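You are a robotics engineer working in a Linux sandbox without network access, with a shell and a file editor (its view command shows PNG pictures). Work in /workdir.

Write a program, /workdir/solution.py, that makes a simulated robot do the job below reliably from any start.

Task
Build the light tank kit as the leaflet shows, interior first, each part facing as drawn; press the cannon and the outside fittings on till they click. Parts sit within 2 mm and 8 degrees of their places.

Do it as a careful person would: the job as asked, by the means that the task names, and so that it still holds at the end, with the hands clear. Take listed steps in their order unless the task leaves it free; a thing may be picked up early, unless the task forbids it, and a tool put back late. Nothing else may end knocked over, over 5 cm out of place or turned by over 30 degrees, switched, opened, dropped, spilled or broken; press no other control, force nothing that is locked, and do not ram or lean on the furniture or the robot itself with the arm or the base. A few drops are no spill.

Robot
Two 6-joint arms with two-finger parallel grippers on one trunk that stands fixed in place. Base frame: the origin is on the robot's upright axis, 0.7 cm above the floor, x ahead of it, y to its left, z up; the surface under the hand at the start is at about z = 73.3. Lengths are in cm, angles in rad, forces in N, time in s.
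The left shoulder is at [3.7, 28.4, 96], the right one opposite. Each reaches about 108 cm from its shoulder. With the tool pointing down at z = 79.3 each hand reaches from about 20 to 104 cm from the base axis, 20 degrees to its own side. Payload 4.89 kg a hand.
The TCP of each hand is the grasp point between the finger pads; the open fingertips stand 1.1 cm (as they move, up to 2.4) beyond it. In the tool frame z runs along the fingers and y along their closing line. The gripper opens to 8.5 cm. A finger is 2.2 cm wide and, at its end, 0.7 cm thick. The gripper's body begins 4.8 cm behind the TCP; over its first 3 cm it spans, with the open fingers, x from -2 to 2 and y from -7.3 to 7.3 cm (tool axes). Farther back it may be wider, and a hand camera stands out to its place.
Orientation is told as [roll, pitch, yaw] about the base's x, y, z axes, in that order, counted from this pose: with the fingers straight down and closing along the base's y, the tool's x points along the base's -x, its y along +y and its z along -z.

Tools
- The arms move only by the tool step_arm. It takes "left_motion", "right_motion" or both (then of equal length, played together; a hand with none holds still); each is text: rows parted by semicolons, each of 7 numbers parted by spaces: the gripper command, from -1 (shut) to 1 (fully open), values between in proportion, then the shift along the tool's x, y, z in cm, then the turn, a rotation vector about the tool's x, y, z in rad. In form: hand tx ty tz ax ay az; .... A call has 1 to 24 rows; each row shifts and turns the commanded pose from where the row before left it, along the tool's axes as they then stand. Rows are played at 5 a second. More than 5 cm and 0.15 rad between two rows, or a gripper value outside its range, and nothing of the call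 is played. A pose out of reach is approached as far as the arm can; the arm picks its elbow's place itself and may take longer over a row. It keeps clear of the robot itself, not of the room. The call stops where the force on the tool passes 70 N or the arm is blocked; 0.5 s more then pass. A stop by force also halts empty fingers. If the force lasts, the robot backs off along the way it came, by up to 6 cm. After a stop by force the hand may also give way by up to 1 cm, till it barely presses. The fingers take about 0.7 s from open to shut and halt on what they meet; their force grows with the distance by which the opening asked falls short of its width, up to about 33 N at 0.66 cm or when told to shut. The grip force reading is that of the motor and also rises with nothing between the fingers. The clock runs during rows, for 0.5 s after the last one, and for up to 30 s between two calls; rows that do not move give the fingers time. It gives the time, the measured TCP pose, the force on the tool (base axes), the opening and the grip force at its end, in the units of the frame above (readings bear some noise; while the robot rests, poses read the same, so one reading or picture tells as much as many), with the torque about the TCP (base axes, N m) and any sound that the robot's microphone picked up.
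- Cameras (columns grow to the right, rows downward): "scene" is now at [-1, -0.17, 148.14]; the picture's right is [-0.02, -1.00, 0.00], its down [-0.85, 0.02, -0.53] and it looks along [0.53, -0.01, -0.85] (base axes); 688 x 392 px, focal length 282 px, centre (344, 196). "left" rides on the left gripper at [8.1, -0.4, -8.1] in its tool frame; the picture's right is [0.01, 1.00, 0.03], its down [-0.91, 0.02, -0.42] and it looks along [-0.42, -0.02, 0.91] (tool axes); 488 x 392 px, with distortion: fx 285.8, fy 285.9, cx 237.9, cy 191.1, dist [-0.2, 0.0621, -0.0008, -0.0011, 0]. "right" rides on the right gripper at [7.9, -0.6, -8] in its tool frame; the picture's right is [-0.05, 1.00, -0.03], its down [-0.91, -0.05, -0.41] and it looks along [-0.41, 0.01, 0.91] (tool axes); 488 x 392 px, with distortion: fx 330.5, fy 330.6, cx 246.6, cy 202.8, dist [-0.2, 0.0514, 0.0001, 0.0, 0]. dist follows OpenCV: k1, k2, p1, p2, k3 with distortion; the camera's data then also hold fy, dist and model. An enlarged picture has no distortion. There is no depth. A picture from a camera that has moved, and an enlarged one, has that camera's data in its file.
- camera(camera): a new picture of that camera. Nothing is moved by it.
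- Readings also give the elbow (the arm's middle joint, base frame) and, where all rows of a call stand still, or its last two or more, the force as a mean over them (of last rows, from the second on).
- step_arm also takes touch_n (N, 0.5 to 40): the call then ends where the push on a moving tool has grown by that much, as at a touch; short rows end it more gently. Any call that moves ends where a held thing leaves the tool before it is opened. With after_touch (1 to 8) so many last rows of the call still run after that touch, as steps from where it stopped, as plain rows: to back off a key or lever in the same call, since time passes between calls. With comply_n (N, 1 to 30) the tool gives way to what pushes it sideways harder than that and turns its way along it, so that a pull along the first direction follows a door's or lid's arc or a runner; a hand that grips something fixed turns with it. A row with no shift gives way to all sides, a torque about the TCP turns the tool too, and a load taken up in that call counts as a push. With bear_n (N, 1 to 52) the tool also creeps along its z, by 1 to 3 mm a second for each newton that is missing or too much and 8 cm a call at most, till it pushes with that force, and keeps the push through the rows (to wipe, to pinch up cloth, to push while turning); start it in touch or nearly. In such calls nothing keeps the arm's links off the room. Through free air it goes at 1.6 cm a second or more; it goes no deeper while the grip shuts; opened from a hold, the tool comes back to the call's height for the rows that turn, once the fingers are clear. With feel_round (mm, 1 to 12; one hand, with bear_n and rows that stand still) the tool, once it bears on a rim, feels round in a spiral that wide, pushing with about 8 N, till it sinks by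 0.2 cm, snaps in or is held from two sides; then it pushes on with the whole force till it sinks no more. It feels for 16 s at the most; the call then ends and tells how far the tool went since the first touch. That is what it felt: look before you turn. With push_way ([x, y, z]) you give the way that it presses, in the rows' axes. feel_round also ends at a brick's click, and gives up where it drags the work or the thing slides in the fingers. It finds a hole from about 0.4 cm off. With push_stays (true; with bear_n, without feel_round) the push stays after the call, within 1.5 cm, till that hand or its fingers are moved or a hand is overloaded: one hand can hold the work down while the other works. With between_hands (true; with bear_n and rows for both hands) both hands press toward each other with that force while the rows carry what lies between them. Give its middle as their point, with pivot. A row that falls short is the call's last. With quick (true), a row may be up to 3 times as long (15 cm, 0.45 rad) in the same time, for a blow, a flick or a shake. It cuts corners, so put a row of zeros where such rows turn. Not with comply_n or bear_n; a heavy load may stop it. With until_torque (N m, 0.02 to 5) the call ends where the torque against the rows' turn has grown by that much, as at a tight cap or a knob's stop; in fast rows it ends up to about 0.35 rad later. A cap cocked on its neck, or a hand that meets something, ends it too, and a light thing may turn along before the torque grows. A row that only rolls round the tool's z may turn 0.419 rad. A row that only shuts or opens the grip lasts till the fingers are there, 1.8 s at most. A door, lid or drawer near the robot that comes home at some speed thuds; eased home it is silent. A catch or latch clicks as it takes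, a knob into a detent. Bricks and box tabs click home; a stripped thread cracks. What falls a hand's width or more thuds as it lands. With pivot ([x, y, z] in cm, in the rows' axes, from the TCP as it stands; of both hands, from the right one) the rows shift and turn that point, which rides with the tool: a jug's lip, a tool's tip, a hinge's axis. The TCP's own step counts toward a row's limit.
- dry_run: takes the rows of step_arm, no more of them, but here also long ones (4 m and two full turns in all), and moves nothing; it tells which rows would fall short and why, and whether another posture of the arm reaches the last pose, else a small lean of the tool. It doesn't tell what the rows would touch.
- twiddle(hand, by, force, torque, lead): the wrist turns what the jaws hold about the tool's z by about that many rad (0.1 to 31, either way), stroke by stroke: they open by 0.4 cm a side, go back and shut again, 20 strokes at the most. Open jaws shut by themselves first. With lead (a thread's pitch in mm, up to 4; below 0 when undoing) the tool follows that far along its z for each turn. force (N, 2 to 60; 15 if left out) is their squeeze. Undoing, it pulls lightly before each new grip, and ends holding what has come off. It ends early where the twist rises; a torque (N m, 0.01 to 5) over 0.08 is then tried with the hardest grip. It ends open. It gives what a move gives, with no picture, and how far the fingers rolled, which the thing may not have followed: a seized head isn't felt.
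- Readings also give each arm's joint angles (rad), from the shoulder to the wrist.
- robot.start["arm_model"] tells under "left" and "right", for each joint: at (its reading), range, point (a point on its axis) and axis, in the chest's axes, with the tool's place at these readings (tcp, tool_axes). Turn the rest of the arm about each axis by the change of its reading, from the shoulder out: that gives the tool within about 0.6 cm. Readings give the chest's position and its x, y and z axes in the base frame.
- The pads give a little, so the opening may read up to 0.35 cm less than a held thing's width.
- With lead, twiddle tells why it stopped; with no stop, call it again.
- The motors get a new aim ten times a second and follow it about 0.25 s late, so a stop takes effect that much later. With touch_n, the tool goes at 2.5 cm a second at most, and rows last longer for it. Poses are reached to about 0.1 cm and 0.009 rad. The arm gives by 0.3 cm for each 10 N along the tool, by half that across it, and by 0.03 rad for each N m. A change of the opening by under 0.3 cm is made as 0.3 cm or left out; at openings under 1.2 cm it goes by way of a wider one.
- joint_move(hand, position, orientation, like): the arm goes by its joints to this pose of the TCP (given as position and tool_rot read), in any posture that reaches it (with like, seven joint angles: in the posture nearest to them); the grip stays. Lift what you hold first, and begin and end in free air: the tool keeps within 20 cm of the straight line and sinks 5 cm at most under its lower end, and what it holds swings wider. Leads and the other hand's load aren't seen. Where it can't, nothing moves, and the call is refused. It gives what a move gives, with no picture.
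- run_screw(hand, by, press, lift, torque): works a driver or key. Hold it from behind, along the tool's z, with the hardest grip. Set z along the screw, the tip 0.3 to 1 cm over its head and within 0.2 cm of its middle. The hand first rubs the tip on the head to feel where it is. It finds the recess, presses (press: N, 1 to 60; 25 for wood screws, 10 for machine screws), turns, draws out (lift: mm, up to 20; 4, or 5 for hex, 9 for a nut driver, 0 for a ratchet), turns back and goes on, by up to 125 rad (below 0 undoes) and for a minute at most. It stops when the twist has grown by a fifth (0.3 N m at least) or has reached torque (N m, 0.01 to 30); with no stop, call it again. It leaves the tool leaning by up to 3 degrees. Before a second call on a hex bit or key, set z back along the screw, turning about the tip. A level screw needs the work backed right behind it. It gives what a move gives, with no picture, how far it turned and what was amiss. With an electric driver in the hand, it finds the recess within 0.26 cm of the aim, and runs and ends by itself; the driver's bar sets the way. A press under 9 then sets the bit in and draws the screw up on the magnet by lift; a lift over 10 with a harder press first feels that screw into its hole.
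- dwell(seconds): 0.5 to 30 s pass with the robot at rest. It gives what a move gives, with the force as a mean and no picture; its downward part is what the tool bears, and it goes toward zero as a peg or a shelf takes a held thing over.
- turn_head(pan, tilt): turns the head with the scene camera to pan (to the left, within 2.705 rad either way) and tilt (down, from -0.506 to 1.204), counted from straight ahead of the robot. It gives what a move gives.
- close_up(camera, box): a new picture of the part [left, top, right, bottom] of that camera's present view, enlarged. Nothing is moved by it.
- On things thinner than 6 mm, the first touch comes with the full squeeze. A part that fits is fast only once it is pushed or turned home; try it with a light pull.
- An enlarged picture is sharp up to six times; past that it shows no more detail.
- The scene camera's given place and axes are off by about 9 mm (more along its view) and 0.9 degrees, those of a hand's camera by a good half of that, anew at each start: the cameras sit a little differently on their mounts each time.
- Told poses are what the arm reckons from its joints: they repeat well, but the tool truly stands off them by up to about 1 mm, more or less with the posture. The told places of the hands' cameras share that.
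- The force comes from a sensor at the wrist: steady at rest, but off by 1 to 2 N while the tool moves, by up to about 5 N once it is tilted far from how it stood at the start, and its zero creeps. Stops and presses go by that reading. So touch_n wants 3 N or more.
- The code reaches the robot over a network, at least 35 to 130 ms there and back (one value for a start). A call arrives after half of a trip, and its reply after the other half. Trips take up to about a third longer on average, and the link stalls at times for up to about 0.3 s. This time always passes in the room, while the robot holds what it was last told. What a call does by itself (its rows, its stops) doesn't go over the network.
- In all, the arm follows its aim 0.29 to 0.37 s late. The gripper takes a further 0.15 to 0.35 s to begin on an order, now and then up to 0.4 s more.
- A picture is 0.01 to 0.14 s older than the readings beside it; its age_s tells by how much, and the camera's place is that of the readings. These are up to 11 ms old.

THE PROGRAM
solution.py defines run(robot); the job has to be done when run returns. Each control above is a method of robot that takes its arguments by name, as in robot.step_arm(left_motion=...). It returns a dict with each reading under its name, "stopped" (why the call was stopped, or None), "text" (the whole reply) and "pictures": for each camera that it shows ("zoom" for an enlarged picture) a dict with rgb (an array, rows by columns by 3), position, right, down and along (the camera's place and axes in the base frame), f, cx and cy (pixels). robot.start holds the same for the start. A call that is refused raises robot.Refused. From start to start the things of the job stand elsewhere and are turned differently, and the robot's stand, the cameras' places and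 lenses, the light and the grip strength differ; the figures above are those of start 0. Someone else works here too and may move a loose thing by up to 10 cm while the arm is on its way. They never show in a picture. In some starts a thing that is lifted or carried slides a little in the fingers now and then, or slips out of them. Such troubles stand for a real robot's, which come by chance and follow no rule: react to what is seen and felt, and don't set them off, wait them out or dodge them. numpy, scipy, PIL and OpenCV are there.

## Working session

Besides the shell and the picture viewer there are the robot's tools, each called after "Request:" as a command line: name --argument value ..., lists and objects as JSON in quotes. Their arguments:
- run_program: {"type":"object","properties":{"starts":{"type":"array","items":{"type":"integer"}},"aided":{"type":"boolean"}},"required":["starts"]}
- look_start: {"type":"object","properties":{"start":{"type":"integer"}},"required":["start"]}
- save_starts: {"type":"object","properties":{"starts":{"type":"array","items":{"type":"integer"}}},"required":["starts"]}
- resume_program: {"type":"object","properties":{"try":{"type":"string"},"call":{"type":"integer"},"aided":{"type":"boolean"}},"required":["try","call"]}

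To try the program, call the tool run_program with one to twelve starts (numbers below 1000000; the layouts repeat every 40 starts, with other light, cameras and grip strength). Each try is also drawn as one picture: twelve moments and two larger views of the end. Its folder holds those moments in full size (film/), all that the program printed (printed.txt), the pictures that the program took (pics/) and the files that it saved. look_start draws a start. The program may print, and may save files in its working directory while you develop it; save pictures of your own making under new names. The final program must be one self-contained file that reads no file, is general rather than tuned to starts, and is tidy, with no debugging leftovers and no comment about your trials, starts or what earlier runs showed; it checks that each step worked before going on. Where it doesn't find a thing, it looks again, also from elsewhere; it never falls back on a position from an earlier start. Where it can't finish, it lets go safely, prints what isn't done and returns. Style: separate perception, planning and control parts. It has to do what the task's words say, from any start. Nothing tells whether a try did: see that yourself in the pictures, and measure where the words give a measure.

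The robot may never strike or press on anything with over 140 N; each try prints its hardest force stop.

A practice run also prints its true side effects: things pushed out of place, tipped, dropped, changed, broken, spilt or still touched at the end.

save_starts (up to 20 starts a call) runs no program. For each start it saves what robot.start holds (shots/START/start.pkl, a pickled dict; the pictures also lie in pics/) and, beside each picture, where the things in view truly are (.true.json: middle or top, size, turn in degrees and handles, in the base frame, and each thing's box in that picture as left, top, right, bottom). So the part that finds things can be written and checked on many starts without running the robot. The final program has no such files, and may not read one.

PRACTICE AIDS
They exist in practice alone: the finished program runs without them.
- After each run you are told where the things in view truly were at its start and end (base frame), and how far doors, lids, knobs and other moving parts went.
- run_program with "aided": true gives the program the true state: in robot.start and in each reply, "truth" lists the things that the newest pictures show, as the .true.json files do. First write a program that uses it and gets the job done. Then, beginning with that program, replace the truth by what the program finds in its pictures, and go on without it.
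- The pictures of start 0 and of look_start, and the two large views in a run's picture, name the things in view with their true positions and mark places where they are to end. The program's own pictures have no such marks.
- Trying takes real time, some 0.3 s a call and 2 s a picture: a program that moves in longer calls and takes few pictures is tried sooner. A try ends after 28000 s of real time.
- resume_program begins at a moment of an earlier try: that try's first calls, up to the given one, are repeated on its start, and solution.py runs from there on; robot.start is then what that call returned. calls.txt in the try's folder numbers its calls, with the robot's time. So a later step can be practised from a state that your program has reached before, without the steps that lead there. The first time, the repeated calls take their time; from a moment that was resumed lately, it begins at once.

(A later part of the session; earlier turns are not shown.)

```bash
cd /workdir/dev; cat src/g_finding.py src/h_room.py
```

```text
# ======================================================================================
# Perception: finding things by their outlines and paints
# ======================================================================================

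def tints(rgb):
    red, green, blue = np.moveaxis(np.log(np.asarray(rgb) + 8.0), -1, 0)
    return np.stack([red - green, blue - green, green], -1)


def paint_likeness(view, colours, expected, upness=None):
    """How well colours fit the expected paints (0 to 1); upness is the z of their faces' normals."""
    shade = 0.45 if upness is None else np.clip(1 - upness, 0, 1.2)[:, None]
    spread = np.array([0.1, 0.13, 0.65 if upness is None else 0.5]) * (1.6 if view.green is None else 1)
    green = tints([100, 103, 68]) if view.green is None else view.green
    off = tints(colours) - green - expected - shade * np.array([0.05, -0.08, -0.75])
    vividness = np.linalg.norm(np.subtract(expected, PAINTS['grey'])[..., :2], axis=-1, keepdims=True)
    return 1 / (1 + (np.square(off / spread / np.maximum(2.6 * vividness, 1)).sum(-1) / 3) ** 2)


def surface_samples(body, view, others=(), count=16):
    """Colours, paints and upness at a grid of places where the view shows the body."""
    corners = np.clip(view.project(body.points), 0, view.size - 1)
    pixels = grid(*np.linspace(corners.min(0), corners.max(0), count).T).reshape(-1, 2)
    rays = view.rays(pixels)
    depth, solid, normal = body.cast(view.eye, rays)
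    keep = solid >= 0
    keep[keep] = ~view.hidden(view.eye + rays[keep] * depth[keep, None], others)
    paints = np.array(body.shape.paints)[solid[keep]]
    return sample(view.tones, pixels[None])[0, keep], paints, normal[keep] @ body.pose[2, :3]


def paint_share(body, views, others=()):
    """The share of the body's visible surface that has the right colour in the views."""
    likenesses = []
    for view in views:
        colours, paints, upness = surface_samples(body, view, others)
        expected = np.reshape([PAINTS[paint] for paint in paints], (-1, 3))
        likenesses.extend(paint_likeness(view, colours, expected, upness))
    return sum(likenesses) / (len(likenesses) + 2)


def green_of(body, views):
    """The tint of the body's green top faces in the views."""
    samples = [surface_samples(body, view, count=40) for view in views]
    return tints(np.median(np.vstack([colours[(paints == 'green') & (upness > 0.7)]
                                      for colours, paints, upness in samples]), axis=0))


Sighting = namedtuple('Sighting', 'likeness body')


def sighting(body, views, others=(), gap=4):
    return Sighting(edge_share(body, views, others, gap) * paint_share(body, views, others), body)


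def best(sightings):
    return max(sightings, key=lambda seen: seen.likeness, default=Sighting(0.0, None))


class Patch:
    """A view laid flat on a level plane round a spot, as maps of its edges and paints.

    The patch's x points away from the camera; extent is how far from the spot it is searched.
    """

    DIRECTIONS, MARGIN, FINE = 8, 25, 3

    def __init__(self, view, spot, extent, step):
        self.view, self.step = view, step
        self.frame = pose(turn(Z * heading(spot - view.eye)), spot)
        self.eye = apply(inverse(self.frame), view.eye)
        self.half = np.ceil(np.divide(extent, step)).astype(int)
        self.places = apply(self.frame, grid(*(np.arange(-n, n + 1) * step for n in self.half)) @ [X, Y])
        self.open = np.ones(self.places.shape[:2], bool)
        counts = (2 * (self.half + self.MARGIN) + 1) * self.FINE
        flat = grid(*((np.arange(n) - n // 2) * step / self.FINE for n in counts))
        pixels = view.project(spot + flat @ self.frame[:3, :2].T)
        picture, inside = sample(view.tones, pixels), view.shows(pixels)
        coarse = (slice(self.FINE // 2, None, self.FINE),) * 2
        maps = [(edges * inside)[coarse] for edges in self._edge_maps(np.sqrt(picture + 8))]
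        maps += [paint_likeness(view, picture[coarse], tint) * inside[coarse] for tint in PAINTS.values()]
        self.windows = np.lib.stride_tricks.sliding_window_view(
            (255 * np.array(maps)).astype(np.uint8), 2 * self.half + 1, axis=(1, 2))

    def narrow(self, table, things):
        """Leaves those places open for the search that are on the table and show none of the things."""
        self.open &= table.is_near(self.places, np.array([0, 0, 20]))
        beyond = 2 * self.places[self.open] - self.view.eye
        self.open[self.open] = ~self.view.hidden(beyond, things)

    def _edge_maps(self, picture):
        by_x, by_y = (cv2.Sobel(picture, -1, k, 1 - k, scale=1 / 8) for k in (0, 1))
        xx, yy, xy = (by_x * by_x).sum(2), (by_y * by_y).sum(2), (by_x * by_y).sum(2)
        rise = np.sqrt(np.hypot(xx - yy, 2 * xy))
        sharp = np.maximum(rise - 0.6 * cv2.blur(rise, (7, 7)) - np.median(rise), 0)
        strength, doubled = sharp / (sharp + 0.08), np.arctan2(2 * xy, xx - yy)
        for direction in np.arange(self.DIRECTIONS) * np.pi / self.DIRECTIONS:
            edges = strength * np.maximum(np.cos(doubled - np.float32(2 * direction)), 0) ** 2
            yield cv2.GaussianBlur(cv2.dilate(edges, np.ones((3, 3))), (0, 0), 1.0)


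class Finder:
    """Slides a shape's outlines, for each way in which it may lie, over patches."""

    def __init__(self, shape, rests, symmetry, step):
        count = int(np.ceil(max(3.5 * shape.radius / step, 20) / 2) * 2)
        headings = [turn(Z * 2 * np.pi * k / count) for k in range(count)]
        self.shape, self.step, self.stencils = shape, step, {}
        self.turns = [(rest, spin @ rotation) for rest, rotation in enumerate(rests)
                      for spin in headings[:count // symmetry if abs(rotation[2, 2]) > 0.99 else count]]

    def _stencil(self, rotation, eye):
        """Where, in a patch's maps, its edges and its paints are when its middle is at the spot."""
        def flat(points):
            return (eye + (points - eye) * eye[2] / (eye[2] - points[:, 2:]))[:, :2]

        def cells(channels, places):
            return (channels, *np.clip(np.round(places.T / self.step).astype(int) + Patch.MARGIN, 0, 2 * Patch.MARGIN))

        body = Body(self.shape, pose(rotation, -rotation @ self.shape.middle))
        points, tangents, plain = self.shape.outline(apply(inverse(body.pose), eye), self.step, 0.6 * self.step)
        chosen = np.diff(np.floor(np.cumsum(plain ** 2)), prepend=0) > 0
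        points, tangents = apply(body.pose, points[chosen]), tangents[chosen] @ rotation.T
        places = flat(points)
        across = heading((flat(points + 0.01 * tangents) - places).T) + np.pi / 2
        directions = np.round(across * Patch.DIRECTIONS / np.pi).astype(int) % Patch.DIRECTIONS
        spots = grid(*np.linspace(places.min(0), places.max(0), 10)[1:-1].T).reshape(-1, 2)
        solid = body.cast(eye, unit(spots @ [X, Y] - eye))[1]
        paints = np.array([Patch.DIRECTIONS + list(PAINTS).index(paint) for paint in self.shape.paints])
        return cells(directions, places), cells(paints[solid[solid >= 0]], spots[solid >= 0])

    def proposals(self, patch, count):
        """The likeliest places of the shape in the patch, roughly."""
        key = round(6 * patch.eye[0] / patch.eye[2]), round(3 * np.log(patch.eye[2]))
        if key not in self.stencils:
            self.stencils[key] = [self._stencil(rotation, patch.eye) for _, rotation in self.turns]
        found = []
        for (rest, rotation), stencil in zip(self.turns, self.stencils[key]):
            edges, paints = (patch.windows[cells].sum(0, np.float32) / (255 * len(cells[0]) + 1) for cells in stencil)
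            scores = edges * paints * patch.open
            place = (np.unravel_index(scores.argmax(), scores.shape) - patch.half) * self.step @ [X, Y]
            found.append((scores.max(), rest, rotation, place))
        chosen = []
        for score, rest, rotation, place in sorted(found, key=lambda item: -item[0]):
            if len(chosen) < count and not any(
                    rest == other[1] and np.trace(rotation @ other[2].T) > 2.5
                    and np.linalg.norm(place - other[3]) < 4 * self.step for other in chosen):
                chosen.append((score, rest, rotation, place))
        return [Sighting(score, Body(self.shape, patch.frame @ pose(rotation, place - rotation @ self.shape.middle)))
                for score, _, rotation, place in chosen]


PART_STEP = 1 / 3


@lru_cache
def part_finder(shape, symmetry):
    return Finder(shape, resting_turns(shape, symmetry), symmetry, PART_STEP)


def slid_to(body, eye, level):
    """The body moved along the line of sight till its lowest point is at the level."""
    sight = body.middle - eye
    return body.moved(shift(sight * (level - body.points[:, 2].min()) / sight[2]))


def leanings(body, board):
    """The body tipped as it may be with one side on the board and the other on the table."""
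    rims = board.shape.planes[0][np.abs(board.shape.planes[0][:, 2]) < 0.5]
    outward = board.pose[:3, :3] @ rims[np.argmax(rims @ inverse(board.pose) @ np.r_[body.middle, 1]), :3]
    slopes = BOARD_THICKNESS / np.ptp(body.points @ outward) / np.array([1.1, 0.7])
    return [body.moved(turned_about(body.middle, np.cross(Z, outward) * slope)) for slope in slopes]


def laid_down(body, view, world, others):
    """The best fit of a body that is slid along the line of sight onto the board or the table."""
    points = slid_to(body, view.eye, world.level - 0.4).points
    levels = set(world.ground(points + 0.5 * unit(points - points.mean(0))))
    tries = [(slid_to(body, view.eye, level), RESTING) for level in levels]
    if len(levels) > 1:
        tries += [(slid_to(tipped, view.eye, min(levels)), LEANING) for tipped in leanings(body, world.board)]
    return best(part_sighting(fit(start, [view], others, (0.5, 0.3, 0.2, 0.12), slack, 5), [view], others)
                for start, slack in tries)


def part_sighting(body, views, others):
    """A sighting that favours parts that stand upright."""
    return Sighting(sighting(body, views, others).likeness * (1 if body.pose[2, 2] > 0.8 else 0.85), body)


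def overlap(body, other):
    """Whether two bodies take up much of the same room."""
    return any((a.distance((apply(b.pose, b.shape.skeleton) + b.middle) / 2, 0.1) < 0).mean() > 0.3
               for a, b in ((body, other), (other, body)))


def clash(body, other, views):
    """Whether a body can't be where the views seem to show it, given the other one."""
    return other.is_near(body.middle, 15) and (overlap(body, other) or any(
        all(a.hides(view.eye, apply(b.pose, b.shape.skeleton)).mean() > 0.75 for view in views)
        for a, b in ((body, other), (other, body))))


def sight_parts(views, patches, parts, world):
    """Where the views show the given parts, as a dict of sightings; the plainest are taken first."""
    known = [world.board, world.tank, world.leaflet, *(p.body for p in world.parts if p.body and p not in parts)]
    found = {}
    for least, count in ((0.62, 6), (0.42, 10), (0.2, 14)):
        sightings = []
        for patch in patches:
            patch.narrow(world.table, known[1:])
        for shape, kind in {part.shape: part.kind for part in parts if part not in found}.items():
            finder = part_finder(shape, kind.symmetry)
            rough = [(*seen, patch.view) for patch in patches if patch.open.any()
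                     for seen in finder.proposals(patch, count)]
            rough = sorted(rough, key=lambda item: -item[0])[:count * len(kind.seats)]
            fitted = [laid_down(body, view, world, known) for score, body, view in rough if score > 0.12]
            if len(views) > 1:
                fitted = [part_sighting(fit(seen.body, views, known), views, known)
                          for seen in fitted if seen.likeness > 0.15]
            sightings += fitted
        sight_parts.all = sightings if count == 6 else sight_parts.all + sightings  # DEV
        for seen in sorted(sightings, key=lambda seen: -seen.likeness * seen.body.shape.radius ** 0.3):
            part = next((p for p in parts if p.shape is seen.body.shape and p not in found), None)
            if not part or seen.likeness < least or any(clash(seen.body, other, views) for other in known[1:]):
                continue
            if len(views) > 1 or seen.likeness > 0.5 or not any(seen.body.is_near(spot, 1) for spot in part.mirages):
                found[part] = seen
                known.append(seen.body)
    return found


def faced_by_rivets(part, views):
    """A deck's body, turned the way that its rivets show; None if they don't show."""
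    rivets = (grid(np.linspace(*part.kind.rivets, 5), (-4.42, 4.42)).reshape(-1, 1, 2) @ [X, Y] + 1.82 * Z) * part.size
    around = grid(np.linspace(-0.2, 0.2, 9), np.linspace(-0.08, 0.08, 3)).reshape(-1, 2) @ [X, Y]

    def contrast(body):
        pixels = [view.project(apply(body.pose, rivets + around)) for view in views]
        shades = np.array([tints(sample(view.tones, places))[..., 2].reshape(-1, 9, 3)
                           for view, places in zip(views, pixels)])
        plain = np.linspace(shades[:, :, 0], shades[:, :, -1], 9, axis=2)
        return np.linalg.norm(np.median(shades - plain, axis=1))

    worse, better = sorted((part.body, Body(part.shape, part.body.pose @ pose(turn(Z * np.pi)))), key=contrast)
    return better if contrast(better) > 2 * contrast(worse) else None


def sight_load(view, load, tool, tank):
    """A held part as the hand's camera shows it; it counts as slid only where that fits clearly better."""
    firm, slid = (sighting(fit(load, [view], [tank], reaches, slack, 4, tool[:3, :3]), [view], [tank])
                  for reaches, slack in (((0.15, 0.08, 0.05), HELD), ((0.5, 0.3, 0.15, 0.08, 0.05), SLIDING)))
    sight_load.seen = firm, slid  # DEV
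    return slid.body if slid.likeness > 1.15 * firm.likeness + 0.03 else firm.body


def sight_seated(view, shape, seat, world):
    """A part at or near its seat, as a view shows it; the tank's pose is brought up to date."""
    world.tank = fit(world.tank, [view], [Body(shape, world.tank.pose @ seat)], (0.4, 0.2, 0.08), LEVEL)
    body = Body(shape, world.tank.pose @ seat)
    seated, askew = (sighting(fit(body, [view], [world.tank], reaches, slack, 4), [view], [world.tank])
                     for reaches, slack in (((0.15, 0.08, 0.05), STANDING), ((0.6, 0.4, 0.2, 0.1, 0.05), FREE)))
    sight_seated.seen = seated, askew  # DEV
    return askew if askew.likeness > 1.15 * seated.likeness + 0.03 else seated


def sits_at(frame, seat):
    off = inverse(seat) @ frame
    return np.linalg.norm(off[:3, 3]) < 0.2 and np.linalg.norm(turn_vector(off)) < np.radians(8)


# ======================================================================================
# Perception: the work place
# ======================================================================================

TABLE_HEIGHT = 73.3    # a first guess, good to a centimetre or two


def sight_hull(view):
    """The hull's rough place in a wide view, or None."""
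    finder = Finder(Shape(hull_solids()), [np.eye(3)], 2, 1.2)
    patches = [Patch(view, np.array([x, 0, TABLE_HEIGHT + 3.2]), (20, 45), finder.step) for x in (45, 80)]
    seen = best(seen for patch in patches for seen in finder.proposals(patch, 1))
    return seen.body if seen.likeness > 0.37 else None


def sight_tank(view, tank, extent, slack, others=()):
    """The tank as a close view shows it, within some extent of where it was thought to be."""
    finder = Finder(tank.shape, [np.eye(3)], 1, 0.8)
    rough = [seen.body for seen in finder.proposals(Patch(view, tank.middle, (extent, extent), finder.step), 2)]
    rough += [body.moved(turned_about(body.pose[:3, 3], Z * np.pi)) for body in rough]
    return best(sighting(fit(body, [view], others, (1.5, 1.2, 0.9, 0.6, 0.3, 0.15, 0.08), slack), [view], others)
                for body in rough)


def agreeing_sights(views, hull):
    """For (camera, view) pairs, those that show the hull facing as most do, with it; the best first."""
    sights = sorted(((*sight_tank(view, hull, 6, LOOSE), camera, view) for camera, view in views), key=lambda s: -s[0])
    agreeing_sights.seen = sights  # DEV
    ahead = sum(likeness * body.pose[:3, 0] for likeness, body, _, _ in sights)
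    return [(camera, view, body) for _, body, camera, view in sights
            if edge_share(body, [view]) > 0.45 and body.pose[:3, 0] @ unit(ahead) > 0.98]


def sight_leaflet(view, hull):
    finder = Finder(Shape(leaflet_solids()), [np.eye(3)], 2, 2.0)
    patch = Patch(view, hull.middle + [26, 0, 11], (20, 30), finder.step)
    return best(sighting(fit(seen.body, [view], [hull], (3, 2, 1, 1), FLAT, 3), [view], [hull])
                for seen in finder.proposals(patch, 4)).body


def sight_tops(view, hull, leaflet):
    """The table and the board on it, from the steps in colour along lines out from the hull."""
    places = np.arange(-100, 100, 0.5)

    def from_above(frame):
        points = apply(frame, grid(places, places) @ [X, Y])
        pixels = view.project(points)
        hidden = view.hidden(points.reshape(-1, 3), [hull, leaflet, TRUNK]).reshape(points.shape[:2])
        unseen = cv2.dilate(np.uint8(hidden | ~view.shows(pixels)), np.ones((9, 9)))
        return np.ma.array(sample(view.tones, pixels), mask=np.dstack([unseen] * 3))

    def steps(picture, axis, span, average=np.ma.median):
        band = np.compress((places > span[0]) & (places < span[1]), picture, 1 - axis)
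        rises = np.roll(band, -1, axis) - np.roll(band, 1, axis)
        return np.ma.masked_where(rises.count(1 - axis) < 16, average(rises, 1 - axis)).filled(0)

    def peak(values, low, high):
        return places[np.argmax(np.where((places > low) & (places < high), values, -np.inf))]

    def squareness(frame):
        return np.square(steps(from_above(frame), 0, (-40, 40), np.ma.sum)[np.abs(places + 4) < 24]).sum()

    frame = pose(turn(Z * heading(leaflet.pose[:3, 0] * np.sign(leaflet.pose[0, 0]))), hull.pose[:3, 3])
    for spread in (0.45, 0.05):
        frame = max((frame @ pose(turn(Z * angle)) for angle in np.linspace(-spread, spread, 15)), key=squareness)
    picture = from_above(frame) ** 3
    paler = steps(picture, 0, (-35, 35))[:, 2]
    board_x = peak(paler, -30, -8), peak(-paler, 3, 22)
    paler = steps(picture, 1, board_x)[:, 2]
    board_y = peak(paler, -52, -26), peak(-paler, 26, 52)
    board = Body(Shape([block('lining', board_x, board_y, (-BOARD_THICKNESS, 0))]), frame)
    frame = shift(-Z * BOARD_THICKNESS) @ frame
    picture = from_above(frame)
    picture = np.ma.array(tints(picture) * [3, 3, 1], mask=picture.mask)
    change = np.linalg.norm(steps(picture, 0, (board_y[0] - 8, board_y[1] + 8)), axis=1)
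    table_x = peak(change, board_x[0] - 12, board_x[0] - 2.5), peak(change, board_x[1] + 28, board_x[1] + 58)
    change = np.linalg.norm(steps(picture, 1, (board_x[0], board_x[1] + 15)), axis=1)
    table_y = peak(change, board_y[0] - 35, board_y[0] - 5), peak(change, board_y[1] + 5, board_y[1] + 35)
    return Body(Shape([block('rust', table_x, table_y, (-4, 0))]), frame), board


def sight_room(view, hull):
    leaflet = sight_leaflet(view, hull)
    return World(*sight_tops(view, hull, leaflet), leaflet, hull)


def table_patches(view, world):
    """Patches that cover as much of the table as the view shows, in rings round the camera."""
    patches = []
    for distance in np.arange(24.0, 140.0, 16.0):
        for angle in np.arange(-2.0, 2.0, 24 / (distance + 8)):
            spot = np.r_[view.eye[:2], world.level + 1] + distance * turn(Z * angle)[:, 0]
            if world.table.is_near(spot, 8) and view.shows(view.project(spot), -12 * view.pixels_per_cm(spot)):
                patches.append(Patch(view, spot, (9.5, 12.5), PART_STEP))
    return patches
```

```bash
cd /workdir/dev; cat src/i_motion.py src/j_grasping.py
```

```text
# ======================================================================================
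# Planning: clearances, routes and viewpoints
# ======================================================================================

STEEPEST = 1.13    # how far the tool may lean
CRUISING = 92.0    # a height of the TCP that clears the finished tank
HIGHEST = 110.0    # a height of the TCP at which the wrist stays under the lamp


def tilt(tool):
    return np.arccos(np.clip(-tool[2, 2], -1, 1))


def gap(points, obstacles, limit, radii=0.0):
    """The least distance, up to a limit, between balls at the points and the obstacles."""
    least, radii = limit, np.broadcast_to(radii, len(points))
    for body in obstacles:
        near = body.is_near(points, limit + radii[:, None])
        if near.any():
            least = min(least, (body.distance(points[near], limit + radii.max()) - radii[near]).min())
    return least


def finger_gap(tool, width, opening, obstacles, limit=0.35):
    """How clear of the obstacles the fingers keep while they move between two openings."""
    fingers = Body(gripper_shape(round(opening, 2)), tool)
    near = [body for body in obstacles if body.is_near(fingers.middle, fingers.shape.radius)]
    corners = np.vstack([body.points for body in near] + [np.zeros((0, 3))])
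    return min(gap(apply(tool, gripper_points(round(width, 2), round(opening, 2))), near, limit),
               gap(corners, [fingers], limit))


def limb_balls(stance):
    chains = [(beads(a, b, 2.0), radius) for a, b, radius in stance.limbs]
    return np.vstack([chain for chain, _ in chains]), np.concatenate([[r] * len(chain) for chain, r in chains])


def arm_gap(stance, obstacles, limit):
    centres, radii = limb_balls(stance)
    return gap(centres, obstacles, limit, radii)


def strain(side, tool, obstacles):
    """How awkward it is for an arm to work at a tool pose; infinite where it can't."""
    if tilt(tool) > STEEPEST:
        return np.inf
    stance, lifted = posture(side, tool), posture(side, shift(Z * max(CRUISING - tool[2, 3], 0)) @ tool)
    if not stance or not lifted or abs(stance.roll) > 2.85:
        return np.inf
    room = min(arm_gap(stance, obstacles, 3.0), arm_gap(lifted, obstacles, 3.0))
    if room < 1.0:
        return np.inf
    return (2 * tilt(tool) ** 2 + 0.05 * abs(stance.roll) + 0.2 * (1 + stance.stretch)
            + 5 * max(abs(stance.stretch) - 0.85, 0) + 0.3 * (3.0 - room))


def glide(side, start, goal, stride, swing=0.13):
    """Poses on the straight way to a goal, the hand rolling round the way that the wrist can."""
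    def split(tool):
        lean = turn_between(-Z, tool[:3, 2])
        yaw, stance = heading((turn(-lean) @ tool[:3, :3] @ DOWN)[:, 0]), posture(side, tool, strict=False)
        wound = stance.azimuth + stance.roll
        return np.r_[tool[:3, 3], lean, wound + wrap(yaw - wound)]

    first, last = split(start), split(goal)
    way = last - first
    count = max(np.linalg.norm(way[:3]) / stride, (np.linalg.norm(way[3:6]) + abs(way[6])) / swing)
    return [pose(turn(step[3:6]) @ turn(Z * step[6]) @ DOWN, step[:3])
            for step in np.linspace(first, last, int(count) + 2)[1:]]


def glide_through(side, poses, stride=4.0):
    return [tool for start, goal in zip(poses, poses[1:]) for tool in glide(side, start, goal, stride)]


def approach(tool, height):
    """The pose some way above a grasp, from which the fingers come down beside the part."""
    return shift(height * unit(Z - tool[2, 1] * tool[:3, 1])) @ tool


def hover_offset(shape, seat, tank_shape):
    """Where a part waits over its seat, clear of its neighbours, as a shift in the hull's frame."""
    offsets = [X * ahead + Z * height for height in (1.1, 2.2) for ahead in (0, 0.3, -0.3)]
    return max(offsets, key=lambda offset: tank_shape.distance(apply(seat, shape.skeleton) + offset, 0.25).min())


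def route(side, start, goal, outline, world, other_arm):
    """Tool poses up over the kit, across and down to a goal, or None.

    The outline holds points of the fingers and their load, in the tool's frame.
    """
    canopy = max(body.points[:, 2].max() for body in (world.tank, *world.loose())) + 1.5
    obstacles = [world.leaflet, surroundings(world.table), TRUNK, *other_arm]

    def raised(tool):
        camera = apply(tool, CAMERA_END)[2] - CAMERA_RADIUS
        return shift(Z * max(canopy - min(apply(tool, outline)[:, 2].min(), camera), 0)) @ tool

    def room(tool):
        stance = posture(side, tool)
        return min(arm_gap(stance, obstacles, 2.5), gap(apply(tool, outline), obstacles, 2.5)) if stance else -np.inf

    first, last = raised(start), raised(goal)
    hubs = [last[:3, 3], first[:3, 3]] + [(x, OUTWARD[side] * y, z) for z in (95, 106)
                                          for y in (15, 0, 30) for x in (38, 50, 30, 62)]
    detours = [[]] + [[pose(first[:3, :3], hub), pose(last[:3, :3], hub)] for hub in hubs] \
        + [[pose(DOWN, hub)] for hub in hubs]
    for wanted in (max(min(room(first), room(last)) - 0.3, 0.5), 0.5):
        for detour in detours:
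            across = [raised(tool) for tool in glide_through(side, [first, *detour, last])]
            if all(room(tool) >= wanted for tool in across[:-1]):
                return glide_through(side, [start, first, *across, goal])
    return None


def tool_turns(leans):
    """Tool rotations all round the compass, with the fingers leaning toward the camera's side."""
    return [turn(Z * yaw) @ DOWN @ turn(Y * lean) for lean in leans for yaw in np.arange(12) * np.pi / 6]


def aimed(rotation, target, aside, distance):
    """The tool pose from which its camera sees the target clear of the fingers."""
    return pose(rotation, target - rotation @ (CAMERA_PLACE + distance * unit([-0.3, aside, 1])))


def viewing_strain(side, tool, target, world, hindrances):
    """The strain of a pose for a look at a body, raised by what it can't see of it."""
    things = [thing for thing in world.things() if thing is not target]
    cost = strain(side, tool, [*world.obstacles(), *hindrances[side]])
    if cost == np.inf or tool[2, 3] > HIGHEST or finger_gap(tool, WIDEST, WIDEST, world.things(), 1.5) < 1.5:
        return np.inf
    points = apply(target.pose, target.shape.skeleton[::max(len(target.shape.skeleton) // 30, 1)])
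    return cost + 6 * np.any([thing.hides(apply(tool, CAMERA_PLACE), points) for thing in things], axis=0).mean()


def stereo_viewpoints(target, world, hindrances, tools, distance=24.0):
    """Pairs of poses for looks at a body from two sides, as (side, poses), the handiest first."""
    options = []
    for side, rotation in itertools.product(OUTWARD, tool_turns((0, -0.35, 0.4, -0.65, 0.8))):
        pair = [aimed(rotation, target.middle, aside, distance) for aside in (-0.33, 0.33)]
        pair.sort(key=lambda tool: np.linalg.norm(tool[:3, 3] - tools[side][:3, 3]))
        cost = max(viewing_strain(side, tool, target, world, hindrances) for tool in pair)
        if cost < np.inf:
            options.append((cost, side, pair))
    return [option[1:] for option in sorted(options, key=lambda option: option[0])]


def calibration_viewpoints(side, world, hindrances, count=6):
    """Poses for looks at the hull that differ in their turn as much as they can."""
    tools = [aimed(rotation, world.tank.middle, 0, 30.0) for rotation in tool_turns((0, -0.35, 0.5))]
    tools = [tool for tool in tools if viewing_strain(side, tool, world.tank, world, hindrances) < 2.2
             and gap(apply(tool, gripper_points(WIDEST)), [world.leaflet], 4) >= 4]
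    chosen = tools[:1]
    while len(chosen) < min(count, len(tools)):
        chosen.append(max(tools, key=lambda tool: min(
            np.linalg.norm((tool - other)[:3, :3] * [1, 1, 3]) for other in chosen)))
    return sorted(chosen, key=lambda tool: posture(side, tool).roll)


def work_area(world, spacing):
    """Points all over that part of the table on which the kit is laid out."""
    low, high = world.table.shape.low[:2], np.minimum(world.table.shape.high, world.board.shape.high + 18)[:2]
    spots = grid(*(np.arange(a + spacing / 2, b, spacing) for a, b in zip(low, high)))
    return apply(world.board.pose, spots.reshape(-1, 2) @ [X, Y])


def search_spots(world):
    """Where the hands look for a part that the head doesn't see, from the tank outward."""
    spots = [spot for spot in work_area(world, 15.0) if not world.leaflet.is_near(spot + 5 * Z, -3)]
    return sorted(spots, key=lambda spot: np.linalg.norm(spot - world.tank.middle))


def resting_pose(side, world, away_from):
    """Where an arm waits while the other one works at a place and at the tank."""
    places = ((30, 40), (28, 33), (28, 26), (60, 46), (60, 36), (32, 20))
    return max((pose(DOWN, (x, OUTWARD[side] * y, HIGHEST - 2)) for x, y in places), key=lambda tool: min(
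        arm_gap(posture(side, tool), world.obstacles(), 4), np.linalg.norm((tool[:3, 3] - away_from)[:2]) / 4))


def unhiding_pose(side, world, eye):
    """Where an arm hides the least of the work place from the head."""
    points = work_area(world, 5.0)

    def cost(tool):
        hidden = np.any([body.hides(eye, points) for body in arm_bodies(side, tool, WIDEST)], axis=0)
        return hidden.sum() + strain(side, tool, world.obstacles())

    return min((pose(DOWN, (x, OUTWARD[side] * y, HIGHEST)) for x in range(35, 75, 5) for y in (18, 26, 34)), key=cost)


# ======================================================================================
# Planning: grasps and carries
# ======================================================================================

@dataclass(eq=False)
class Grasp:
    hold: np.ndarray    # the tool's pose in the part's frame
    width: float
    cost: float = 0.0


Carry = namedtuple('Carry', 'cost part side grasp opening goal fall seats')
RELEASE = 0.4    # how much the fingers open to let go


@lru_cache
def grasp_families(shape, symmetry):
    """Grasps across the shape's outer faces, in lists of one tool rotation each, the best first."""
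    firm = np.vstack([solid.points for solid in shape.solids if np.ptp(solid.points, axis=0).min() > 0.545])
    spins = [turn(Z * angle) for angle in np.linspace(0, 2 * np.pi, max(symmetry, 4), endpoint=False)]
    families = []
    for spin, pitch in itertools.product(spins + [turn(X * side * np.pi / 2) for side in SIDES], range(24)):
        rotation = spin @ DOWN @ turn(Y * pitch * np.pi / 12)
        across = firm @ rotation[:, 1]
        low, high = firm[across < across.min() + 0.08], firm[across > across.max() - 0.08]
        if np.ptp(across) < WIDEST - 1.2 and np.linalg.norm((high.mean(0) - low.mean(0)) @ rotation[:, ::2]) < 0.8:
            families.append(grasps_on(np.vstack([low, high]), rotation, (firm @ rotation[:, 2]).max()))
    return [family for family in families if family]


def grasps_on(faces, rotation, deepest):
    """Grasps of one tool rotation on two opposite faces, given by their corners."""
    local = faces @ rotation
    low, high = local.min(0), local.max(0)
    width, middle = high[1] - low[1], (low + high) / 2
    rims = ConvexHull(local[:, ::2]).equations
    spots = grid(np.arange(low[0] + 0.03, high[0], 0.1), np.arange(low[2] + 0.01, high[2], 0.05)).reshape(-1, 2)
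    spots = spots[(spots @ rims[:, :2].T + rims[:, 2]).max(1) < 0]
    grasps = []
    for aside in (0, -0.3, 0.3, -0.6, 0.6, -0.9, 0.9, -1.3, 1.3, -2.0, 2.0, -3.0, 3.0):
        strip = spots[np.abs(spots[:, 0] - middle[0] - aside) < 1.1]
        if not len(strip) or np.ptp(strip[:, 0]) < 0.35:
            continue
        for bite in (0.39, 0.55, 0.7, 0.85, 1.05, 1.3, 1.6, 2.0):
            tip = strip[:, 1].min() + bite
            if tip > deepest:
                break
            held = strip[strip[:, 1] < tip]
            lever = np.linalg.norm((rotation @ np.insert(held.mean(0), 1, middle[1]))[:2])
            cost = 0.5 / (len(held) * 0.1 * 0.05) + 0.25 / bite + 0.6 * lever + 0.3 * abs(aside)
            hold = pose(rotation, rotation @ [middle[0] + aside, middle[1], tip - fingertip(width)])
            grasps.append(Grasp(hold, width, cost))
    return sorted(grasps, key=lambda grasp: grasp.cost)


class CarryPlanner:
    """Finds ways to take one part from where it lies to its seat, or to a better place.

    A side and a grasp are given for a part that is held already. A start of None leaves the
    taking out of the plan.
    """

    def __init__(self, part, world, hindrances, side=None, grasp=None):
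        self.part, self.world, self.sides = part, world, [side] if side else list(OUTWARD)
        self.things = [world.table, world.board, *world.things(without=part)]
        self.obstacles = {side: [*world.obstacles(without=part), *hindrances[side]] for side in OUTWARD}
        self.families = [[grasp]] if grasp else grasp_families(part.shape, part.kind.symmetry)
        self.strain, self.taking = lru_cache(None)(self._strain), lru_cache(None)(self._taking)

    def _strain(self, side, body, grasp):
        return strain(side, body.pose @ grasp.hold, self.obstacles[side]) if body else 0.0

    def _taking(self, start, grasp):
        """The cost of getting the fingers round the part, and the opening for that."""
        if not start:
            return 0.0, None
        for spare, cost in ((1.1, 0.0), (0.6, 0.8)) if tip_height(start, grasp) > 0.1 else ():
            room = finger_gap(start.pose @ grasp.hold, grasp.width, grasp.width + spare, self.things)
            if room > 0.14:
                return cost + 3 * (0.35 - room), grasp.width + spare
        return np.inf, None

    def _leaving(self, goal, grasp, pressed):
        """The cost of letting go, and how far the part then has to fall."""
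        for fall in (0.0,) if pressed else (0.0, 0.22, 0.45, 0.56):
            if tip_height(goal, grasp) + fall > 0:
                tool = shift(Z * fall) @ goal.pose @ grasp.hold
                room = finger_gap(tool, grasp.width, grasp.width + RELEASE, self.things)
                if room > (0.12 if pressed else 0.03):
                    return 4 * fall + 2 * (0.35 - room), fall
        return np.inf, None

    def _options(self, start, goals, seats):
        """Ways to carry as (cost without the grasp's, side, grasps, goal), the most promising first."""
        queue = []
        for family, side, goal in itertools.product(self.families, self.sides, goals):
            tilts = [tilt(body.pose @ family[0].hold) for body in (goal, start) if body]
            if max(tilts) < STEEPEST and not (seats and tilts[0] > 0.55):
                skew = 6 * seats * tilts[0]
                queue.append((family[0].cost + skew + 2 * np.dot(tilts, tilts), len(queue), skew, side, family, goal))
        heapq.heapify(queue)
        while queue:
            bound, number, skew, side, family, goal = heapq.heappop(queue)
            if skew is None:
                yield bound - family[0].cost, side, family, goal
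            else:
                strains = self.strain(side, start, family[0])
                strains += self.strain(side, goal, family[0]) if strains < np.inf else 0
                heapq.heappush(queue, (family[0].cost + skew + strains, number, None, side, family, goal))

    def _best(self, start, goals, seats, limit=np.inf):
        """The best carry from a start to one of the goals, if it costs less than the limit."""
        carry = None
        for strains, side, family, goal in self._options(start, goals, seats):
            limit -= 0.04 * bool(carry)
            if strains + family[0].cost >= limit:
                break
            for grasp in itertools.takewhile(lambda grasp: strains + grasp.cost < limit, family):
                taking, opening = self.taking(start, grasp)
                if strains + grasp.cost + taking < limit:
                    leaving, fall = self._leaving(goal, grasp, seats and self.part.kind.clicks)
                    if strains + grasp.cost + taking + leaving < limit:
                        limit = strains + grasp.cost + taking + leaving
                        carry = Carry(limit, self.part, side, grasp, opening, goal, fall, seats)
        return carry

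    @cached_property
    def _seats(self):
        spins = np.arange(self.part.kind.symmetry) * 2 * np.pi / self.part.kind.symmetry
        return [Body(self.part.shape, self.world.tank.pose @ self.part.seat @ pose(turn(Z * spin))) for spin in spins]

    @cached_property
    def ideal(self):
        return self._best(None, self._seats, True)

    def to_seat(self, start, allowance=2.5):
        """A carry to the seat that costs at most an allowance more than the ideal one."""
        return self.ideal and self._best(start, self._seats, True, self.ideal.cost + allowance)

    def to_any_place(self):
        places = free_places(self.world, self.part, self.world.tank.middle)
        return self._best(None, [goal for rest in resting_turns(self.part.shape, 1) for place in places[:4]
                                 for goal in laid_at(self.part.shape, rest, place)], False)

    def to_better_place(self, away_from=None):
        """A carry that stands the part where it can be taken to its seat, or a step toward that."""
        body = self.part.body
        places = free_places(self.world, self.part, body.middle, away_from)
        rests = sorted(resting_turns(body.shape, 1), key=lambda rest: -2 * rest[2, 2] - rest[2] @ body.pose[2, :3])
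        upright = [goal for place in places[:3] for goal in laid_at(body.shape, rests[0], place)]

        def to_upright(start):
            return self._best(start, upright, False)

        for rest, onward in [(rests[0], self.to_seat)] + [(rest, to_upright) for rest in rests]:
            for place in places:
                goals = laid_at(body.shape, rest, place)
                while carry := self._best(body, goals, False):
                    if onward(carry.goal):
                        return carry
                    goals.remove(carry.goal)
        return None


def tip_height(body, grasp):
    """How far the fingertips stay over the lowest point of the body that they hold."""
    tips = [(side * 1.1, 0, fingertip(grasp.width)) for side in SIDES]
    return apply(body.pose @ grasp.hold, tips)[:, 2].min() - body.points[:, 2].min()


def laid_at(shape, rest, place):
    """The shape, resting in a given way, at a place and in each of eight headings."""
    foot = np.r_[(rest @ shape.middle)[:2], (shape.points @ rest[2]).min()]
    return [Body(shape, pose(turn(Z * k * np.pi / 4), place) @ pose(rest, -foot)) for k in range(8)]


def free_places(world, part, near, away_from=None, count=8):
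    """Roomy places on the board or the table for a part, the handiest first."""
    table, radius = world.table, part.shape.radius
    spots = grid(*(np.arange(low, high, 1.5) for low, high in zip(table.shape.low[:2], table.shape.high[:2])))
    spots = apply(table.pose, spots.reshape(-1, 2) @ [X, Y])
    rim = np.array([radius + 0.5, radius + 0.5, 0])
    spots = spots[table.is_near(spots, 5 * Z - rim - 3)
                  & (world.board.is_near(spots, 5 * Z - rim) | ~world.board.is_near(spots, rim + 3))]
    if away_from is not None:
        spots = spots[np.linalg.norm(spots - away_from, axis=1) > radius + 13]
    spots[:, 2] = world.ground(spots)
    room = np.min([thing.distance(spots + Z, radius + 5) for thing in world.things(without=part)], axis=0) - radius
    handy = (world.tank.middle + [50, 0, world.level]) / 2
    cost = -room + 0.08 * np.linalg.norm(spots - handy, axis=1) + 0.02 * np.linalg.norm(spots - near, axis=1)
    places = []
    for index in np.argsort(cost):
        if len(places) < count and room[index] > 1 and all(np.linalg.norm(spots[index] - p) > 7 for p in places):
            places.append(spots[index])
    return places


def next_carry(part, world, hindrances):
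    """What to carry next so as to get a part built in: the part itself, or one in its way."""
    planner = CarryPlanner(part, world, hindrances)
    carry = planner.to_seat(part.body, 2.5 + part.moves) or planner.to_better_place()
    distances = {other: gap(part.body.points, [other.body], 10) for other in world.parts
                 if other.body and other is not part}
    for other in sorted(distances, key=distances.get):
        if not carry and distances[other] < 10:
            carry = CarryPlanner(other, world, hindrances).to_better_place(away_from=part.body.middle)
    return carry
```

```bash
cd /workdir/dev; cat src/k_control.py lib.py util.py ed.py
```

```text
# ======================================================================================
# Control: the arms and the cameras
# ======================================================================================

class Setback(Exception):
    """A step didn't work; the job may go on after a fresh look."""


class Arm:
    """One arm: its moves, its fingers and the part that they hold."""

    STILL = np.zeros(6)

    def __init__(self, robot, side):
        self.robot, self.side, self.reading = robot, side, robot.start
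        self.asked_opening = WIDEST
        self.part = self.grasp = None
        self.clicked = False

    @property
    def tool(self):
        rotation = Rotation.from_euler('xyz', self.reading[f'{self.side}_tool_rot']).as_matrix()
        return pose(rotation @ DOWN, self.reading[f'{self.side}_position'])

    @property
    def opening(self):
        return float(np.clip(self.reading[f'{self.side}_opening'], 0, WIDEST))

    @property
    def load(self):
        return Body(self.part.shape, self.tool @ inverse(self.grasp.hold))

    @property
    def bodies(self):
        return arm_bodies(self.side, self.tool, self.opening)

    @property
    def outline(self):
        """Points of the fingers and their load, in the tool's frame."""
        points = gripper_points(round(self.opening, 1), round(self.asked_opening, 1))
        return np.vstack([points, apply(inverse(self.grasp.hold), self.part.shape.points)]) if self.part else points

    def _play(self, steps, **options):
        """Plays shifts and turns as rows; tells whether they ran to their end."""
        command = 2 * self.asked_opening / WIDEST - 1
        for first in range(0, len(steps), 24):
            rows = '; '.join(' '.join(f'{n:.4f}' for n in (command, *step)) for step in steps[first:first + 24])
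            self.reading = self.robot.step_arm(**{f'{self.side}_motion': rows}, **options)
            self.clicked |= any(sound in str(self.reading.get('heard')) for sound in ('snap', 'click'))
            if self.reading['stopped']:
                return False
        return True

    def follow(self, tools, rests=2, **options):
        changes = [inverse(before) @ after for before, after in zip([self.tool, *tools], tools)]
        steps = [np.r_[change[:3, 3], turn_vector(change)] for change in changes]
        return self._play([step for step in steps if np.abs(step).max() > 1e-4] + [self.STILL] * rests, **options)

    def creep(self, *goals, stride=0.5, touch=6.0):
        """Moves straight through the goals till something is touched; tells whether nothing was."""
        return self.follow(glide_through(self.side, [self.tool, *goals], stride), rests=1, touch_n=touch)

    def rise(self, height):
        self.follow(glide(self.side, self.tool, shift(Z * height) @ self.tool, 1.0))

    def press_down(self, force):
        self._play([self.STILL] * 5, bear_n=force, push_way=(-self.tool[2, :3]).tolist())

    def set_fingers(self, opening):
        self.asked_opening = min(opening, WIDEST)
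        self._play([self.STILL] * 3)

    def check_grip(self):
        if abs(self.opening - self.grasp.width) > 0.5:
            name = self.part.kind.name
            self.let_go()
            raise Setback(f'the fingers do not hold the {name}')

    def let_go(self):
        self.set_fingers(self.opening + RELEASE)
        self.part = self.grasp = None


class Eyes:
    """The cameras, and what has been learnt about them."""

    ZOOM = 6

    def __init__(self, robot, arms):
        self.robot, self.arms, self.lenses = robot, arms, robot.start['pictures']
        self.mounts = {side: inverse(arm.tool) @ camera_frame(self.lenses[side]) for side, arm in arms.items()}
        self.errors, self.greens = {}, {}

    def _enlarged(self, camera, low, high):
        size = np.array(self.lenses[camera]['rgb'].shape[1::-1])
        low = np.clip(np.floor(low), 0, size - 40).astype(int)
        high = np.clip(np.ceil(high), low + 40, size).astype(int)
        return self.robot.close_up(camera=camera, box=[*low.tolist(), *high.tolist()])['pictures']['zoom']

    def _view(self, camera, picture):
        blockers = self.arms[camera].bodies[:1] if camera in self.arms else \
            [TRUNK, *(body for arm in self.arms.values() for body in arm.bodies)]
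        return View(picture, self.errors.get(camera), blockers, self.greens.get(camera))

    def from_hand(self, arm, point, radius):
        """A view from an arm's camera of what lies within a radius of a point."""
        lens = self.lenses[arm.side]
        local = apply(inverse(arm.tool @ self.mounts[arm.side]), point)
        flat = local[:2] / local[2]
        bent = np.polyval([*lens.get('dist', (0, 0))[1::-1], 1], flat @ flat)
        middle = flat * bent * lens['f'] + (lens['cx'], lens['cy'])
        half = max(radius / local[2] * lens['f'], 33) * np.array([1.24, 1])
        return self._view(arm.side, self._enlarged(arm.side, middle - half, middle + half))

    def turn_head_to(self, point):
        sight = point - self.lenses['scene']['position']
        self.robot.turn_head(pan=float(heading(sight)), tilt=float(np.arctan2(-sight[2], np.hypot(*sight[:2]) + 5)))

    def from_head(self):
        return self._view('scene', self.robot.camera(camera='scene')['pictures']['scene'])

    def panorama(self, points):
        """The head's view round some points, pieced together from enlarged pictures."""
        picture = self.robot.camera(camera='scene')['pictures']['scene']
        wide = self._view('scene', picture)
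        tile, pixels = wide.size // self.ZOOM, wide.project(points)
        low = np.maximum(pixels.min(0) - 10, 0).astype(int)
        high = np.minimum(pixels.max(0) + 10, wide.size).astype(int)
        rgb = cv2.resize(wide.rgb[low[1]:high[1], low[0]:high[0]], None, fx=self.ZOOM, fy=self.ZOOM)
        centre = (wide.centre + 0.5 - low) * self.ZOOM
        for cell in np.unique((pixels[wide.shows(pixels)] - low) // tile, axis=0):
            piece = self._view('scene', self._enlarged('scene', low + cell * tile - 1, low + (cell + 1) * tile + 1))
            factor = wide.focal * self.ZOOM / piece.focal
            placing = np.column_stack([factor * np.eye(2), centre - 0.5 - factor * piece.centre])
            inside = cv2.warpAffine(np.ones(piece.size[::-1], np.float32), placing, rgb.shape[1::-1]) > 0.999
            colours = cv2.warpAffine(piece.rgb, placing, rgb.shape[1::-1])[inside]
            rgb[inside] = colours * rgb[inside].mean(0) / colours.mean(0)
        return self._view('scene', dict(picture, rgb=rgb, f=wide.focal * self.ZOOM, cx=centre[0], cy=centre[1]))


import re,sys
from util import *
def source(*pre): return ''.join(open(f).read() for f in sorted(glob.glob('/workdir/dev/src/*.py')) if not pre or os.path.basename(f)[0] in pre)
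open('/tmp/all_src.py','w').write(source())
exec(compile(source(),'/tmp/all_src.py','exec'))
SCALES=np.load('/workdir/dev/scales.npy')*1.004
np.set_printoptions(suppress=True,precision=3,linewidth=170)
def draw(view,bodies,others=(),g=.7,k=1):
    im=np.ascontiguousarray(gam(view.rgb,g))
    if k!=1: im=cv2.resize(im,None,fx=k,fy=k,interpolation=cv2.INTER_CUBIC)
    for b in bodies:
        m=EdgeMatch(b,view,0.06,[o for o in others if o is not b],gap=4)
        for p,f in zip(m.pixels,m.found()):
            cv2.circle(im,tuple(np.round(((p+.5)*k-.5)*16).astype(int)),14,(0,255,0) if f>.5 else (255,0,255),-1,cv2.LINE_AA,4)
    return im
def truepose(t,shape): 
    R=turn(Z*np.radians(t['yaw'])); return pose(R,np.array(t['centre'])-R@shape.middle)
NAMES={'hull':'tank lower hull','gearbox':'model gearbox','seat':'model seat','shell_bin':'shell bin','engine':'model engine','radiator':'model radiator','fuel_cell':'model fuel cell','nose_deck':'tank nose deck','turret_deck':'tank turret deck','grille_deck':'tank grille deck','exhaust_deck':'tank exhaust deck','turret':'tank turret','cannon':'model cannon','cupola':'tank cupola','searchlight':'model searchlight','hatch':'round tank hatch'}
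MOS=(0,1,2,5,8,9,15,17,22,26,27,39)
def mosaic(st):
    L=loadrun(f'008_start{st}')['log']; w=[p for p in L if p['tag']=='wide'][0]; H,W=w['rgb'].shape[:2]
    big=cv2.resize(w['rgb'],None,fx=5,fy=5,interpolation=cv2.INTER_CUBIC); f,cx,cy=w['f']*5,w['cx']*5,w['cy']*5
    ref=big.copy()
    for p in L:
        if p['tag']!='tile': continue
        k=f/p['f']; M=np.array([[k,0,cx-.5-k*(p['cx']-.5)],[0,k,cy-.5-k*(p['cy']-.5)]])
        im=cv2.warpAffine(p['rgb'],M,(5*W,5*H),flags=cv2.INTER_CUBIC,borderMode=cv2.BORDER_REPLICATE); m=cv2.warpAffine(np.ones(p['rgb'].shape[:2],np.uint8),M,(5*W,5*H),flags=cv2.INTER_NEAREST)>0
        big[m]=np.clip(im[m]*(ref[m].mean(0)/im[m].mean(0)),0,255)
    return dict(w,rgb=big,f=f,cx=cx,cy=cy),w,L[0]
TN={'gearbox':'model gearbox','seat':'model seat','shell bin':'shell bin','engine':'model engine','radiator':'model radiator','fuel cell':'model fuel cell','nose deck':'tank nose deck','turret deck':'tank turret deck','grille deck':'tank grille deck','exhaust deck':'tank exhaust deck','turret':'tank turret','cannon':'model cannon','cupola':'tank cupola','searchlight':'model searchlight','hatch':'round tank hatch','crate':'model locker','drum':'model fuel drum'}
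def fakeworld(st):
    d=pickle.load(open('/workdir/dev/worlds.pkl','rb'))[st]; s=SCALES[st]; T=truth(st); rng=np.random.default_rng(st)
    bx=lambda q: Body(Shape([block('rust',*zip(q[0],q[1]))]),q[2])
    W=World(bx(d['t']),bx(d['b']),Body(Shape(leaflet_solids()),d['l']),Body(Shape(hull_solids()).scaled(s),d['h']),parts=kit_parts(s))
    for p in W.parts:
        t=T.get(TN[p.kind.name])
        if t:
            R=turn(Z*np.radians(t['yaw']))@(resting_turns(p.shape,1)[1] if t['tilt']>60 else np.eye(3)); c=np.array(t['centre'])
            b=laid_at(p.shape,R,c)[0]; p.body=b.moved(shift(Z*(W.ground(b.points).max()-c[2])))
        else:
            while True:
                c=apply(W.board.pose,rng.uniform(W.board.shape.low-[2,12,0],W.board.shape.high+[6,0,0])); c[2]=W.level
                b=laid_at(p.shape,turn(Z*rng.uniform(0,7))@resting_turns(p.shape,1)[p.kind.name=='drum'],c)[0]
                if gap(apply(b.pose,b.shape.skeleton),W.things(),2)>1: break
            p.body=b.moved(shift(Z*(W.ground(b.points).max()-c[2])))
    return W
import pickle, json, numpy as np, cv2, glob, os
from PIL import Image
def truth(i):
    T={}
    for c in ['scene','left','right']:
        for t in json.load(open(f'/workdir/shots/{i}/pics/000_{c}.true.json'))['things']: T[t['name']]=t
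    return T
def start(i): return pickle.load(open(f'/workdir/shots/{i}/start.pkl','rb'))
def mont(ims,cols,path=None,labels=None,scale=1):
    h=max(i.shape[0] for i in ims); w=max(i.shape[1] for i in ims)
    rows=(len(ims)+cols-1)//cols
    M=np.zeros((rows*h,cols*w,3),np.uint8)
    for k,im in enumerate(ims):
        if im.ndim==2: im=np.dstack([im]*3)
        im=np.ascontiguousarray(np.clip(im,0,255).astype(np.uint8))
        if labels: 
            cv2.putText(im,str(labels[k]),(3,14),0,0.45,(0,0,0),3);cv2.putText(im,str(labels[k]),(3,14),0,0.45,(255,255,0),1)
        M[k//cols*h:k//cols*h+im.shape[0],k%cols*w:k%cols*w+im.shape[1]]=im
    if scale!=1: M=cv2.resize(M,None,fx=scale,fy=scale,interpolation=cv2.INTER_AREA if scale<1 else cv2.INTER_CUBIC)
    if path: Image.fromarray(M).save(path)
    return M
def loadrun(name,pk='log.pkl'):
    d=f'/workdir/runs/{name}'; d=d if os.path.isdir(d) else sorted(glob.glob(d+'*'))[-1]
    L=pickle.load(open(d+'/'+pk,'rb'))
    f=[x for x in sorted(glob.glob(d+'/pics/*.png'),key=lambda x:int(os.path.basename(x).split('_')[0])) if not os.path.basename(x).startswith('000')]
    assert len(f)==len(L['log']),(len(f),len(L['log']))
    for p,x in zip(L['log'],f): p['rgb']=np.array(Image.open(x).convert('RGB')); p['file']=x
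    return L
def gam(im,g=0.7): return (255*(im/255.)**g).astype(np.uint8)
import glob
def sub(f,a,b):
    f=glob.glob(f'/workdir/dev/src/{f}_*.py')[0] if len(f)==1 else f
    s=open(f).read(); assert s.count(a)==1,(f,a,s.count(a)); open(f,'w').write(s.replace(a,b))
def between(f,a,z,b):
    f=glob.glob(f'/workdir/dev/src/{f}_*.py')[0] if len(f)==1 else f
    s=open(f).read(); assert s.count(a)==1,(f,a,s.count(a)); i=s.index(a); j=s.index(z,i+len(a)) if z else len(s); open(f,'w').write(s[:i]+b+s[j:])
```

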